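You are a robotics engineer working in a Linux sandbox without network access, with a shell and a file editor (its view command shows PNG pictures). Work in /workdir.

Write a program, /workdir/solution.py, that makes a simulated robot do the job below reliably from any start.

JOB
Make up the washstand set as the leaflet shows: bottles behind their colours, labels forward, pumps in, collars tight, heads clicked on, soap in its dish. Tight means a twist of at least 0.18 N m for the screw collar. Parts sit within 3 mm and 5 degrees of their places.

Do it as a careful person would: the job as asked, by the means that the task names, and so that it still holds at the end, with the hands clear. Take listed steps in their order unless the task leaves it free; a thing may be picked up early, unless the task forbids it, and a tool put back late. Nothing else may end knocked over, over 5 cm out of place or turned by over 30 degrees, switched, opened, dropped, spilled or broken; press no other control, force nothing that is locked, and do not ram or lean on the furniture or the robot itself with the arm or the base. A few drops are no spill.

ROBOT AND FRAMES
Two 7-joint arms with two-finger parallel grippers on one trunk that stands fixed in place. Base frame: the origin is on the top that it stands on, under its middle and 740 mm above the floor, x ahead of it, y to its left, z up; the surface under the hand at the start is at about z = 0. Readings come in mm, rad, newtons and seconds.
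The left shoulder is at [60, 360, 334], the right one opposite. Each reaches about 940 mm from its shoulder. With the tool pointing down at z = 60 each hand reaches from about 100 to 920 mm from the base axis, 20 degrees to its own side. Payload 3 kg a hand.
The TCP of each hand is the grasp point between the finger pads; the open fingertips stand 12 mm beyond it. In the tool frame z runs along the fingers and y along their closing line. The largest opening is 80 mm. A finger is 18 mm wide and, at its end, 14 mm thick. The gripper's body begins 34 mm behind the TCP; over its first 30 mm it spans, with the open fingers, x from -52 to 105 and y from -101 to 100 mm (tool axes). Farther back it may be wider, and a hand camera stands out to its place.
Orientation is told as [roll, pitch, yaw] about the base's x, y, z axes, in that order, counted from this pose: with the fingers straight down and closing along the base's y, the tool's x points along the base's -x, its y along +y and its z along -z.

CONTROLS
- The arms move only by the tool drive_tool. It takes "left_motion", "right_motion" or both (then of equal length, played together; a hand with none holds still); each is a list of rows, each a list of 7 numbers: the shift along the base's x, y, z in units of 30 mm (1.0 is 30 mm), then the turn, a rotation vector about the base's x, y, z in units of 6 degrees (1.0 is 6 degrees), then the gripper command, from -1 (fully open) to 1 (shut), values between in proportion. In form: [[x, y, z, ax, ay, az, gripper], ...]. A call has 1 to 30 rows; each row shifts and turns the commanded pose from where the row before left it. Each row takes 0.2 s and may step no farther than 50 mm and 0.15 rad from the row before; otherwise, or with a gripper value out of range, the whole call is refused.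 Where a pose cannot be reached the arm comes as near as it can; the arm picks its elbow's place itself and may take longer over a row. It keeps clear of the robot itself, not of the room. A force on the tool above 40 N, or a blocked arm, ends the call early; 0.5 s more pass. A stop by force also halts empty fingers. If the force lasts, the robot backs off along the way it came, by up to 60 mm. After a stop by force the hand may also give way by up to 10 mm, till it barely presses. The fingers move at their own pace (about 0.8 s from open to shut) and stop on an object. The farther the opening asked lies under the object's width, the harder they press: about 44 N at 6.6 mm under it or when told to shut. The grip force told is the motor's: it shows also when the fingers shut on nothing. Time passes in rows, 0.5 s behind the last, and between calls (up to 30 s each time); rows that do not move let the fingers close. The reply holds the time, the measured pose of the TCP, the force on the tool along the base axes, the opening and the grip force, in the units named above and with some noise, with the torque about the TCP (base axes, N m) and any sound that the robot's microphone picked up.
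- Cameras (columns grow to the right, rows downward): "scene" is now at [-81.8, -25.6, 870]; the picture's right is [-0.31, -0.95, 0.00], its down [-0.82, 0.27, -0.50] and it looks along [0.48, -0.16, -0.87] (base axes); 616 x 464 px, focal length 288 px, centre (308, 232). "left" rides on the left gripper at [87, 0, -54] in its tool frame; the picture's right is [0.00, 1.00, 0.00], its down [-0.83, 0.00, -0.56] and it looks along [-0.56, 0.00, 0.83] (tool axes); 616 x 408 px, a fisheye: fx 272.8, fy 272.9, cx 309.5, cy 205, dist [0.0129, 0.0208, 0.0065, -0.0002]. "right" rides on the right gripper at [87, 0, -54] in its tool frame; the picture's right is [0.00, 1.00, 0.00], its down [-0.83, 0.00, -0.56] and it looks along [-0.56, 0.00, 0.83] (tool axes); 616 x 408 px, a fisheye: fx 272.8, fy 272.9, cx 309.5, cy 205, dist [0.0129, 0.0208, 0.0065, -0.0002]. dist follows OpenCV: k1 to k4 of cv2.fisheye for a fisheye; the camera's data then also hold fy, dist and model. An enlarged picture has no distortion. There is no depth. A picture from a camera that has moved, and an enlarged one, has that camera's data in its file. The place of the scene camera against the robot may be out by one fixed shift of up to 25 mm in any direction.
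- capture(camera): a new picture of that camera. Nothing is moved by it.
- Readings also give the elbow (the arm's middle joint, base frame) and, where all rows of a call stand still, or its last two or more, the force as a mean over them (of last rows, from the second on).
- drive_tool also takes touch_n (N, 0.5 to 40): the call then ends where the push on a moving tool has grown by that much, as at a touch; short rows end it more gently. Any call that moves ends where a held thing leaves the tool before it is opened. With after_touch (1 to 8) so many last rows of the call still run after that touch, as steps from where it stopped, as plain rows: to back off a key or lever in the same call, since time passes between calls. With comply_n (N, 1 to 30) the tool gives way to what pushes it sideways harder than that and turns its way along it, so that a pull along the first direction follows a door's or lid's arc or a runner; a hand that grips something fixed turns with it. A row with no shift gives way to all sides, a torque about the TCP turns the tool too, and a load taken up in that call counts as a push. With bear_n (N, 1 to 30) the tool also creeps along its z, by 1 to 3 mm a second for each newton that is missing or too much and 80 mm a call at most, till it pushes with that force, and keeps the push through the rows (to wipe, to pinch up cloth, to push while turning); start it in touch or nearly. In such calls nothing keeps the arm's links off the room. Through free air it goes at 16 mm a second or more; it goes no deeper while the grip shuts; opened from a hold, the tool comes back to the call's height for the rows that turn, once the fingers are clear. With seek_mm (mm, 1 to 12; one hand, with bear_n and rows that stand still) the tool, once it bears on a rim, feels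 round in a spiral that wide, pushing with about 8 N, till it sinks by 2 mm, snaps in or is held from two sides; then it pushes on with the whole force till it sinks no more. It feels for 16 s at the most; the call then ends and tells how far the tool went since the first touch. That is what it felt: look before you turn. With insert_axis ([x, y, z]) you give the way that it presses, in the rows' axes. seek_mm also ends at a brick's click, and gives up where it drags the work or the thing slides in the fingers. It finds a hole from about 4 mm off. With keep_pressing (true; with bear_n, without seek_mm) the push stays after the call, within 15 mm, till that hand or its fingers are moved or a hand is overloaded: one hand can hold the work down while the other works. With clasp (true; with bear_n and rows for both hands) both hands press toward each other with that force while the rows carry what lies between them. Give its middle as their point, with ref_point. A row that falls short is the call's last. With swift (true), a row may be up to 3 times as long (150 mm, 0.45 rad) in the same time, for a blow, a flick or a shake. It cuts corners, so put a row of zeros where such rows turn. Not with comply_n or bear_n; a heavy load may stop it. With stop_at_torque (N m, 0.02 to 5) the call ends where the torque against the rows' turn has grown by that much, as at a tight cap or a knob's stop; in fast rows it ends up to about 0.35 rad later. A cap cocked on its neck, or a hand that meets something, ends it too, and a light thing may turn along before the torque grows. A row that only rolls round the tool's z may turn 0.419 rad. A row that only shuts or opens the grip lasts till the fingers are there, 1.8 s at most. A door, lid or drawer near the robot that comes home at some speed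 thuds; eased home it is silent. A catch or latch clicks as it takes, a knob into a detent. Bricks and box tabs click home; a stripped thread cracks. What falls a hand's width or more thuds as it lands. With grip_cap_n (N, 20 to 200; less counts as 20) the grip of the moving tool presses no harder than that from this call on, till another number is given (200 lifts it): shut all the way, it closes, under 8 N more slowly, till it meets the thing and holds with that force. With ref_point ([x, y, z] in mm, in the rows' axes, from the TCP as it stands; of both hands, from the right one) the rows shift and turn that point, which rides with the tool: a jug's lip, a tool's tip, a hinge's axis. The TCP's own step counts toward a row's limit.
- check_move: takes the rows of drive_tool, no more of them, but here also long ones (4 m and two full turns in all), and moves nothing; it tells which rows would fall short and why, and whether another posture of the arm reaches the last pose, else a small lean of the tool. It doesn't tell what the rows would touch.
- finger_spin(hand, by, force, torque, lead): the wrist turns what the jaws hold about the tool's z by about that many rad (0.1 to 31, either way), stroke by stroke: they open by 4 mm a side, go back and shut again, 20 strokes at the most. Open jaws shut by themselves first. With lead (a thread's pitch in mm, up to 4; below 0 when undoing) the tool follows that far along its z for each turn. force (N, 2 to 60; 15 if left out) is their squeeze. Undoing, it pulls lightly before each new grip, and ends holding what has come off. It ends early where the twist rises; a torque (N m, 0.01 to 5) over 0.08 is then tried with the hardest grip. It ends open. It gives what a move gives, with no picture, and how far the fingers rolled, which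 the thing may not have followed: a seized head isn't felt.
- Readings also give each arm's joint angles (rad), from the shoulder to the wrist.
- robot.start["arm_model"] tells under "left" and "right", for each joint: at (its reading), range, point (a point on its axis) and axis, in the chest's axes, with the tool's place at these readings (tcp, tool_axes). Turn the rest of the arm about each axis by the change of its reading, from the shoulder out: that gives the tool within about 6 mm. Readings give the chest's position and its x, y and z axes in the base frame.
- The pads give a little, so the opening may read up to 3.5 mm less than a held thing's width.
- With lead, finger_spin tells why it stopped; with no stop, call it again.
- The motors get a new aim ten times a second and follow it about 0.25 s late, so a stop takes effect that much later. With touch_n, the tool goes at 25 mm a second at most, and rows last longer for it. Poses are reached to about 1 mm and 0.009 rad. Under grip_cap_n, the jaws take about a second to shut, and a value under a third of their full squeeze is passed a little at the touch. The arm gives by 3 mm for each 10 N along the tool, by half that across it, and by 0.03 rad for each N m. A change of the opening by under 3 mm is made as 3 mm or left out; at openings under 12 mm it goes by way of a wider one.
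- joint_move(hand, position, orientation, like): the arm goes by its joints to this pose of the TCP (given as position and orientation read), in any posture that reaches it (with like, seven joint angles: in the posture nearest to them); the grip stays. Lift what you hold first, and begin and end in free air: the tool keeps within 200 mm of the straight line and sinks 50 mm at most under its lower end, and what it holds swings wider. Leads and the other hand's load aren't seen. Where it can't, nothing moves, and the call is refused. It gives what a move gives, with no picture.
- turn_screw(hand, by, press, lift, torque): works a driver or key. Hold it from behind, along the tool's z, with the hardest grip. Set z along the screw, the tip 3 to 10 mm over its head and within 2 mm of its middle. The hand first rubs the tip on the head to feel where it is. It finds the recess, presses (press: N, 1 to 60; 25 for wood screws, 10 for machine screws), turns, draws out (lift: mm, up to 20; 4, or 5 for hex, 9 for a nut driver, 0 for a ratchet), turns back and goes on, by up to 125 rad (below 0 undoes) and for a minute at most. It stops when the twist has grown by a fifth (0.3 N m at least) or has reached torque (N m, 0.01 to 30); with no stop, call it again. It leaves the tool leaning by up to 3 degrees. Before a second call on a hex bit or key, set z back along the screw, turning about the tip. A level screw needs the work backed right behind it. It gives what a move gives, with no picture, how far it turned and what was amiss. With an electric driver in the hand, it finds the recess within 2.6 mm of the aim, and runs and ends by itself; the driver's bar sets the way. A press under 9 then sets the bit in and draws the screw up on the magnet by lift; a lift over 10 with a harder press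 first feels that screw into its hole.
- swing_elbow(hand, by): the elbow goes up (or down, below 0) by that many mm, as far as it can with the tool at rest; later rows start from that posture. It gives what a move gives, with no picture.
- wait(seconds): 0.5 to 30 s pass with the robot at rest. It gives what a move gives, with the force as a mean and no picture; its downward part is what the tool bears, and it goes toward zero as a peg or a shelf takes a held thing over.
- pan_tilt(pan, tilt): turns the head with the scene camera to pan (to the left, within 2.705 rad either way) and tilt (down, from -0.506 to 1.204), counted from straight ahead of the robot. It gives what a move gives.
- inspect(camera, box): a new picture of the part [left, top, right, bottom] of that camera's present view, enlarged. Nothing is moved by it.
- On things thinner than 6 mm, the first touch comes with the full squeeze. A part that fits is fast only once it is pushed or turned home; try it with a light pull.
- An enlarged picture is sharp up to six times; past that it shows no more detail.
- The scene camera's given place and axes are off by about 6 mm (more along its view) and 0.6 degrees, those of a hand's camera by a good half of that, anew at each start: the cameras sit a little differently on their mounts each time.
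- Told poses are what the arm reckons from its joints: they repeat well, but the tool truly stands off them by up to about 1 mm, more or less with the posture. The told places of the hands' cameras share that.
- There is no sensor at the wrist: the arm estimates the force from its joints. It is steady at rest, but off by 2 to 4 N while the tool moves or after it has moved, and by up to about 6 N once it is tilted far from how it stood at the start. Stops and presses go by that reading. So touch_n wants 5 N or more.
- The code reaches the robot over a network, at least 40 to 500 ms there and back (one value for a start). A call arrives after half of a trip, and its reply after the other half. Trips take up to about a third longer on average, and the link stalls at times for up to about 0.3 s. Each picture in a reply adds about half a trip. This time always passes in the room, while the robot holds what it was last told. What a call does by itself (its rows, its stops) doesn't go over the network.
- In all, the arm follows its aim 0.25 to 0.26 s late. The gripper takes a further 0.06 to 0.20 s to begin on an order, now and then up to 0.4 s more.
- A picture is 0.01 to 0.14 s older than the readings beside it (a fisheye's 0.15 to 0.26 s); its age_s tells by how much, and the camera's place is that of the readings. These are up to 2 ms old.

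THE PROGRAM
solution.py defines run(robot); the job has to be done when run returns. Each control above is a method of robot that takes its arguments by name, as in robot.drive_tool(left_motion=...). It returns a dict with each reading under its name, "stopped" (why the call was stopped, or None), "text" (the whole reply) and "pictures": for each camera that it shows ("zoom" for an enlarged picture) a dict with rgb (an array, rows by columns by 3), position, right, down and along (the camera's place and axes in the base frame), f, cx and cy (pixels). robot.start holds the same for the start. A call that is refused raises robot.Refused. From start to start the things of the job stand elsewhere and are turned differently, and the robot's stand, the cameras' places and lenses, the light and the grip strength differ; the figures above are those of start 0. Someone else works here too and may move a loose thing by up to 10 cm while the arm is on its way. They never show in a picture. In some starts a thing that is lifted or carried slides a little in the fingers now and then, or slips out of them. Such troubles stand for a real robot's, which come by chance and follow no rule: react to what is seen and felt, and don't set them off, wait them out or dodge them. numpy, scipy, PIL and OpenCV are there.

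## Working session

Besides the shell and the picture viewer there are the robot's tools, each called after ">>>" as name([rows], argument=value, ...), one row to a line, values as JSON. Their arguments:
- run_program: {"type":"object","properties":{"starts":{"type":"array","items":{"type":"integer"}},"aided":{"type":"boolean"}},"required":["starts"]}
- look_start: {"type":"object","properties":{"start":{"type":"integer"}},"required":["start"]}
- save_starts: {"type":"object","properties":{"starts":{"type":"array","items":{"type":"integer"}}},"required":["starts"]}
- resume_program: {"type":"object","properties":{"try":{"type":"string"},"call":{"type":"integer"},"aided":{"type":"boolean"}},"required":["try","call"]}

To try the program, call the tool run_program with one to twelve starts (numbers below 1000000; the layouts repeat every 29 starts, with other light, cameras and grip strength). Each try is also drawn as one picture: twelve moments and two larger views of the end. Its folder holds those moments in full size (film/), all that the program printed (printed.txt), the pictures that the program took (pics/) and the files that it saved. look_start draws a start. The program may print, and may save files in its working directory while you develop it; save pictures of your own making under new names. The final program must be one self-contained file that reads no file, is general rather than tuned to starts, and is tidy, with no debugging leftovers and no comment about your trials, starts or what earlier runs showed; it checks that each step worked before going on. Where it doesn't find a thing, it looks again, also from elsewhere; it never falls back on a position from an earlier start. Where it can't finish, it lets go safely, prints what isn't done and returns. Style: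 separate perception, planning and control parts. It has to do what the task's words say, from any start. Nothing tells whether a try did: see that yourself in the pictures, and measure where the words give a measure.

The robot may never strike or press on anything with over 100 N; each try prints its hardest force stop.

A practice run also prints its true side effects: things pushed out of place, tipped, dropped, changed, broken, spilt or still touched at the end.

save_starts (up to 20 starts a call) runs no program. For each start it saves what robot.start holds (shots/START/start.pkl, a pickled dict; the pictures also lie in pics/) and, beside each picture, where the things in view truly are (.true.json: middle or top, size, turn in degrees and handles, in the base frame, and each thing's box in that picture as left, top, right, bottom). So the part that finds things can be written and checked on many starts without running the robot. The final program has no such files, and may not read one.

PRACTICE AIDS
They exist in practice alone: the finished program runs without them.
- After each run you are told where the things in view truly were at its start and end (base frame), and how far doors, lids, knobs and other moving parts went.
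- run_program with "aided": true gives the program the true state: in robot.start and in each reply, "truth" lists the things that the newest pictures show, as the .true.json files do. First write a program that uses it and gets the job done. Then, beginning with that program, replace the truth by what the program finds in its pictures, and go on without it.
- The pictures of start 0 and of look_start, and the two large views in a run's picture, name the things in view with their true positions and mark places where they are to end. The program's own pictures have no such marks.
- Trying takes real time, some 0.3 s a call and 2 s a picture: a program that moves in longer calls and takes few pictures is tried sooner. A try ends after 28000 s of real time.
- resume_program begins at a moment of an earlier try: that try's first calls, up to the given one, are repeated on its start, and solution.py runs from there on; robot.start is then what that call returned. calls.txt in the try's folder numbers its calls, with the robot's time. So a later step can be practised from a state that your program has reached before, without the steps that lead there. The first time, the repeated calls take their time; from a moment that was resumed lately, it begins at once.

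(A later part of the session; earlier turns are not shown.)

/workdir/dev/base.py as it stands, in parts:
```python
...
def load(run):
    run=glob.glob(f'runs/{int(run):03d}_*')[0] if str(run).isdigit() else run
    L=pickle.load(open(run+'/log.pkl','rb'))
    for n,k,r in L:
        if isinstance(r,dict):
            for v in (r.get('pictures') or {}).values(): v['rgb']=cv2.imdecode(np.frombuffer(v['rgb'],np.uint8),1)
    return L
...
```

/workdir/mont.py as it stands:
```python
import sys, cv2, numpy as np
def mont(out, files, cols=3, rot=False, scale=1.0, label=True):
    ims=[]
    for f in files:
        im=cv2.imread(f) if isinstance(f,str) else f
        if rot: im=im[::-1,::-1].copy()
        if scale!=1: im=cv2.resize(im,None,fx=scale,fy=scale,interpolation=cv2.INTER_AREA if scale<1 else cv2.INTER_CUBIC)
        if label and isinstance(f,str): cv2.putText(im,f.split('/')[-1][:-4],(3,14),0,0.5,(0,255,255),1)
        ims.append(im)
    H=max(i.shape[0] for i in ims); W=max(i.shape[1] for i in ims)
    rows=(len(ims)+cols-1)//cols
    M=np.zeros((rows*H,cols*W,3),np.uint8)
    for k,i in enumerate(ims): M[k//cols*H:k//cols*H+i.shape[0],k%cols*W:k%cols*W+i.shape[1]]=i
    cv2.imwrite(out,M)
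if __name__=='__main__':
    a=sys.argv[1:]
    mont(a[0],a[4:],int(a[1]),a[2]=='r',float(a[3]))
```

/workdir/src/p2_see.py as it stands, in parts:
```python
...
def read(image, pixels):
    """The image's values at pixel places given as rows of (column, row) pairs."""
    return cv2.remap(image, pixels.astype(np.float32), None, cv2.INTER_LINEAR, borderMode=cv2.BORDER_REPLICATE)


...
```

```bash
cd /workdir && cat > tmp/q.py <<'E'
exec(open('dev/base.py').read())
L=load('runs/013_start0')
def show(a,b):
    for i in range(a,b):
        n,k,r=L[i]
        if not isinstance(r,dict) or 'right_torque' not in r: continue
        rows=k.get('right_motion'); 
        print(i,n,len(rows) if rows else '',{x:y for x,y in k.items() if 'motion' not in x and n=='drive_tool'},'t',r['t'],'yaw %.1f'%np.degrees(r['right_orientation'][2]),'z',r['right_position'][2],'F',r['right_force'],'Tz',r['right_torque'][2],'w',r['right_grip_width'],r['right_grip_force'],'STOP' if r['stopped'] else '')
show(346,358); print(); show(390,420); print(); show(1752,1757); print(); show(1776,1781)
print(L[1755][2]['text'])
E
python3 tmp/q.py; grep -n "finger_spin" dev/x*.py dev/y*.py | cut -c1-220
```

```text
346 drive_tool 12 {'touch_n': 8} t 623.5 yaw 105.1 z 137.6 F [1.3, 0.2, -0.2] Tz 0.04 w 46.5 0.0 
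347 drive_tool 1 {'grip_cap_n': 22} t 625.2 yaw 105.1 z 137.5 F [1.2, 0.1, -0.2] Tz 0.04 w 31.5 20.8 
348 drive_tool 18 {'stop_at_torque': 0.45} t 629.5 yaw -15.4 z 136.7 F [-1.1, -0.6, 2.8] Tz -0.03 w 31.5 20.8 
349 drive_tool 1 {} t 630.6 yaw -15.0 z 135.3 F [0.2, -1.5, -0.2] Tz 0.0 w 44.5 0.0 
350 drive_tool 18 {} t 634.9 yaw 105.0 z 135.6 F [1.1, 0.0, -0.9] Tz 0.05 w 44.5 0.1 
351 drive_tool 1 {'grip_cap_n': 22} t 636.8 yaw 104.9 z 135.6 F [1.3, 0.0, -0.8] Tz 0.05 w 31.6 19.9 
352 drive_tool 18 {'stop_at_torque': 0.45} t 641.1 yaw -15.4 z 134.8 F [-0.2, 0.5, 2.1] Tz -0.03 w 31.5 19.8 
353 drive_tool 1 {} t 642.2 yaw -14.9 z 133.7 F [1.1, -0.5, -0.3] Tz -0.05 w 43.6 0.1 
354 drive_tool 18 {} t 646.5 yaw 104.8 z 134.7 F [0.2, -1.6, 0.1] Tz -0.01 w 43.6 0.1 
355 drive_tool 1 {'grip_cap_n': 22} t 648.0 yaw 104.8 z 134.5 F [0.3, -1.4, 0.2] Tz 0.0 w 31.5 21.9 
356 drive_tool 18 {'stop_at_torque': 0.45} t 652.3 yaw -15.2 z 133.6 F [-0.6, 1.9, 2.0] Tz 0.02 w 31.5 21.6 
357 drive_tool 1 {} t 653.4 yaw -15.3 z 132.5 F [0.4, 0.9, -0.9] Tz 0.0 w 43.6 0.0 

390 drive_tool 18 {} t 723.2 yaw 104.7 z 125.4 F [0.5, -0.4, -1.8] Tz 0.06 w 44.5 0.2 
391 drive_tool 1 {'grip_cap_n': 22} t 724.9 yaw 104.6 z 125.3 F [0.7, -0.4, -1.8] Tz 0.05 w 31.5 21.6 
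392 drive_tool 18 {'stop_at_torque': 0.45} t 730.0 yaw -14.7 z 124.7 F [-0.1, 1.7, 0.2] Tz 0.34 w 31.2 20.5 
393 wait  {} t 731.1 yaw -14.9 z 124.7 F [-0.1, 1.7, 0.2] Tz 0.27 w 31.1 20.0 
394 wait  {} t 732.3 yaw -14.9 z 124.7 F [0.0, 1.7, 0.1] Tz 0.24 w 31.1 20.2 
395 wait  {} t 733.5 yaw -15.0 z 124.7 F [-0.1, 1.7, 0.2] Tz 0.22 w 31.1 20.2 
396 wait  {} t 734.7 yaw -15.0 z 124.7 F [-0.1, 1.8, 0.2] Tz 0.2 w 31.1 20.2 
397 drive_tool 1 {} t 735.8 yaw -15.5 z 124.6 F [-0.8, 0.7, -0.2] Tz 0.01 w 44.1 0.1 
398 wait  {} t 737.0 yaw -15.5 z 124.6 F [-0.8, 0.6, -0.2] Tz 0.01 w 44.1 0.0 
399 wait  {} t 738.2 yaw -15.5 z 124.6 F [-0.9, 0.6, -0.1] Tz 0.0 w 44.1 0.1 
400 wait  {} t 739.3 yaw -15.5 z 124.6 F [-0.8, 0.7, -0.1] Tz -0.01 w 44.1 0.1 
401 wait  {} t 740.5 yaw -15.5 z 124.6 F [-0.8, 0.7, -0.2] Tz 0.0 w 44.1 0.1 
402 drive_tool 18 {} t 744.9 yaw 104.8 z 124.2 F [-0.7, -0.8, -0.5] Tz 0.01 w 44.1 0.0 
403 drive_tool 1 {'grip_cap_n': 22} t 746.6 yaw 104.7 z 124.2 F [-0.9, -0.7, -0.5] Tz 0.01 w 31.2 21.8 
404 drive_tool 6 {'stop_at_torque': 0.45} t 748.9 yaw 74.7 z 124.2 F [0.5, 0.9, 0.3] Tz 0.06 w 30.9 20.5 
405 wait  {} t 750.1 yaw 74.7 z 124.2 F [0.5, 0.8, 0.4] Tz 0.06 w 30.9 21.5 
406 wait  {} t 751.3 yaw 74.7 z 124.2 F [0.7, 0.9, 0.3] Tz 0.06 w 30.9 21.0 
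407 wait  {} t 752.5 yaw 74.7 z 124.2 F [0.6, 0.9, 0.3] Tz 0.06 w 30.9 21.3 
408 wait  {} t 753.6 yaw 74.7 z 124.2 F [0.7, 0.9, 0.4] Tz 0.06 w 30.9 21.0 
409 drive_tool 1 {} t 754.7 yaw 74.7 z 124.2 F [0.5, 0.5, 0.2] Tz 0.03 w 43.9 0.2 
410 wait  {} t 755.9 yaw 74.7 z 124.2 F [0.7, 0.5, 0.1] Tz 0.03 w 43.9 0.0 
411 wait  {} t 757.1 yaw 74.7 z 124.2 F [0.6, 0.4, 0.1] Tz 0.02 w 43.9 0.0 
412 wait  {} t 758.3 yaw 74.7 z 124.2 F [0.6, 0.5, 0.1] Tz 0.02 w 43.9 0.0 
413 wait  {} t 759.5 yaw 74.7 z 124.2 F [0.6, 0.5, 0.2] Tz 0.02 w 43.9 0.0 
414 drive_tool 6 {} t 761.4 yaw 104.7 z 124.2 F [2.0, -1.1, -0.7] Tz 0.03 w 43.9 0.0 
415 drive_tool 1 {'grip_cap_n': 22} t 763.2 yaw 104.6 z 124.2 F [2.3, -1.1, -0.6] Tz 0.03 w 30.9 21.8 
416 drive_tool 18 {'stop_at_torque': 0.45} t 764.5 yaw 93.2 z 124.2 F [2.1, -0.3, -0.7] Tz -0.05 w 31.3 22.8 STOP
417 wait  {} t 765.7 yaw 93.2 z 124.2 F [2.1, -0.6, -0.7] Tz -0.06 w 31.2 23.0 
418 wait  {} t 766.9 yaw 93.2 z 124.2 F [2.1, -0.6, -0.6] Tz -0.06 w 31.2 22.8 
419 wait  {} t 768.0 yaw 93.2 z 124.2 F [2.2, -0.5, -0.6] Tz -0.06 w 31.2 23.1 

1752 joint_move  {} t 2819.5 yaw 15.0 z 216.3 F [1.1, -1.6, -0.7] Tz -0.02 w 35.6 0.1 
1753 drive_tool 1 {'grip_cap_n': 20} t 2822.0 yaw 14.9 z 216.1 F [1.1, -1.6, -0.8] Tz -0.03 w 0.0 0.0 
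1754 drive_tool 6 {'touch_n': 7} t 2823.9 yaw 14.9 z 194.4 F [0.0, -0.4, -1.8] Tz -0.01 w 0.0 0.0 
1755 drive_tool 23 {'touch_n': 30} t 2828.6 yaw 14.9 z 182.2 F [0.8, -1.3, 2.0] Tz 0.12 w 0.0 0.1 STOP
1756 drive_tool 7 {} t 2830.7 yaw 14.9 z 216.1 F [-0.9, 0.1, -0.4] Tz -0.01 w 0.0 0.0 

1776 joint_move  {} t 2863.2 yaw 0.3 z 215.7 F [0.0, -1.9, -0.8] Tz 0.08 w 35.6 0.1 
1777 drive_tool 1 {'grip_cap_n': 20} t 2865.7 yaw 0.1 z 215.7 F [0.0, -1.9, -0.7] Tz 0.07 w 0.0 0.2 
1778 drive_tool 6 {'touch_n': 7} t 2867.6 yaw 0.1 z 193.8 F [1.0, -0.2, 0.2] Tz 0.02 w 0.0 0.1 
1779 drive_tool 23 {'touch_n': 30} t 2871.9 yaw 0.1 z 186.6 F [0.2, -0.6, -0.1] Tz -0.1 w 0.0 0.0 STOP
1780 drive_tool 6 {} t 2873.9 yaw 0.1 z 216.3 F [-0.6, -0.2, -2.0] Tz -0.17 w 0.0 0.0 
t: 2828.6
left_position: [328.9, 136.2, 700.4]
left_orientation: [0.0, 0.002, 0.0]
left_force: [-1.2, 1.6, -1.6]
left_torque: [-0.19, -0.16, -0.21]
left_grip_width: 80.0
left_grip_force: 0.1
left_joint angles: [0.579, -0.384, 0.072, 1.477, 0.031, 2.049, 0.66]
left_elbow: [22.0, 378.1, 658.1]
right_position: [353.2, -310.3, 182.2]
right_orientation: [0.0, 0.0, 0.26]
right_force: [0.8, -1.3, 2.0]
right_torque: [0.36, 0.02, 0.12]
right_grip_width: 0.0
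right_grip_force: 0.1
right_joint angles: [-0.394, -0.627, 0.723, 2.993, 0.611, 0.744, -0.511]
right_elbow: [-44.0, -257.9, 626.0]
right joints allow a turn about the tool's z of: [2.793, -4.363]
chest position: [0.1, -0.1, 334.0]
chest axes: [[1.0, 0.0, 0.0], [0.0, 1.0, 0.0], [0.0, 0.0, 1.0]]
head pan, tilt: [-0.316, 1.045]
heard: snap
stopped in row 20 (right hand): the force on the tool changed by as much as was asked; the commanded pose now lies on the row's line, as far along as the tool got
dev/x4.py:26:                r=x.upd(robot.finger_spin(hand=H,by=6.28,force=20,torque=0.25,lead=3)); x.show(H,r,'spin'); x.zoom(H,[P[0],P[1],125],170,'spun',1.0); near(x,'collar',P); near(x,'bottle',P)
dev/x4.py:37:            r=x.upd(robot.finger_spin(hand=H,by=25,force=20,torque=0.3,lead=3)); x.show(H,r,'spin'); x.zoom(H,[P[0],P[1],125],170,'spun',1.0); near(x,'collar',P); near(x,'bottle',P)
dev/x5.py:31:        r=x.upd(robot.finger_spin(hand=H,by=18,force=20,torque=0.25,lead=2.5)); x.show(H,r,'spin'); print(r['stopped'],r['right_joint angles']); state(P)
```

```bash
cd /workdir && grep -n -i -A4 "spin" runs/00[5-9]_start*/printed.txt | cut -c1-330 | head -50
```

```text
runs/006_start0/printed.txt:12:spin right [456.6, -187.9, 144.6] [0.1, -0.1, 49.7] F [0.7, -2.0, -0.1] T [0.17, 0.04, -0.05] w 47.8 0.1 t 202.3 ['fingers rolled: 6.283', 'strokes: 4']
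runs/006_start0/printed.txt-13-[([456.0, -189.0, 128.0], 3.0, 0, [119.0, 137.0], {})]
runs/006_start0/printed.txt-14-[([456.0, -189.0, 69.0], 50.0, 0, [12.0, 125.0], {})]
runs/006_start0/printed.txt-15-t: 202.3
runs/006_start0/printed.txt-16-left_position: [330.0, 134.7, 700.1]
--
runs/006_start0/printed.txt:39:spin right [456.6, -189.0, 142.6] [0.6, -0.5, 49.7] F [0.1, 1.3, -0.5] T [-0.21, -0.03, 0.05] w 47.6 0.1 t 232.9 ['fingers rolled: 6.283', 'strokes: 4']
runs/006_start0/printed.txt-40-[([456.0, -190.0, 125.0], 5.0, 0, [116.0, 134.0], {})]
runs/006_start0/printed.txt-41-[([456.0, -190.0, 69.0], 49.0, 0, [12.0, 125.0], {})]
runs/006_start0/printed.txt:42:spin right [456.4, -190.7, 140.5] [1.0, -0.2, 49.8] F [-0.4, -0.2, -0.5] T [-0.06, -0.02, 0.03] w 47.6 0.1 t 263.8 ['fingers rolled: 6.283', 'strokes: 4']
runs/006_start0/printed.txt-43-[([456.0, -190.0, 123.0], 6.0, 0, [114.0, 132.0], {})]
runs/006_start0/printed.txt-44-[([456.0, -190.0, 69.0], 50.0, 0, [12.0, 125.0], {})]
runs/006_start0/printed.txt-45-grip right [456.4, -190.7, 140.5] [1.0, -0.2, 49.8] F [-0.3, -0.2, -0.6] T [-0.06, -0.02, 0.03] w 50.6 0.0 t 265.5 []
runs/006_start0/printed.txt-46-[2.007, -0.393, -1.7, 2.587, -0.677, 0.621, 0.009]
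--
runs/006_start0/printed.txt:91:spin right [352.9, -313.6, 132.7] [-0.4, -0.5, -96.1] F [0.2, -0.1, -1.3] T [-0.02, -0.08, 0.05] w 48.6 0.0 t 394.3 ['fingers rolled: 7.348', 'strokes: 8']
runs/006_start0/printed.txt-92-[([354.0, -313.0, 125.0], -9.0, 0, [116.0, 134.0], {})]
runs/006_start0/printed.txt-93-[([354.0, -313.0, 69.0], 48.0, 0, [12.0, 125.0], {})]
runs/006_start0/printed.txt-94-grip right [352.9, -313.6, 132.7] [-0.4, -0.5, -96.1] F [0.2, -0.1, -1.4] T [-0.02, -0.07, 0.04] w 48.6 0.1 t 395.5 []
runs/006_start0/printed.txt-95-[0.494, -0.33, -0.443, 3.033, -0.349, 0.442, 2.068]
--
runs/007_start0/printed.txt:26:spin right [404.1, -252.6, 127.8] [0.1, -0.5, 57.7] F [-0.1, -0.2, 0.1] T [-0.06, -0.03, -0.01] w 48.8 0.1 t 531.4 ['fingers rolled: 13.177', 'strokes: 7', 'stopped: the twist at the wrist rose to the torque asked for']
runs/007_start0/printed.txt-27-the twist at the wrist rose to the torque asked for [0.337, -0.11, -0.037, 2.855, 0.007, 0.389, -0.712]
runs/007_start0/printed.txt-28-   truth [([405.0, -252.0, 121.0], -137.0, 0)] [([405.0, -252.0, 69.0], 50.0, 0)] [([432.0, -274.0, 18.0], 50.0, 0)]
runs/007_start0/printed.txt-29-grip right [404.1, -252.6, 127.7] [0.1, -0.5, 57.7] F [-0.2, -0.2, 0.0] T [-0.08, -0.06, -0.01] w 30.7 21.7 t 533.8 []
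runs/007_start0/printed.txt-30- 56.7:0.08 55.7:0.11 55.0:0.23 54.5:0.49
```

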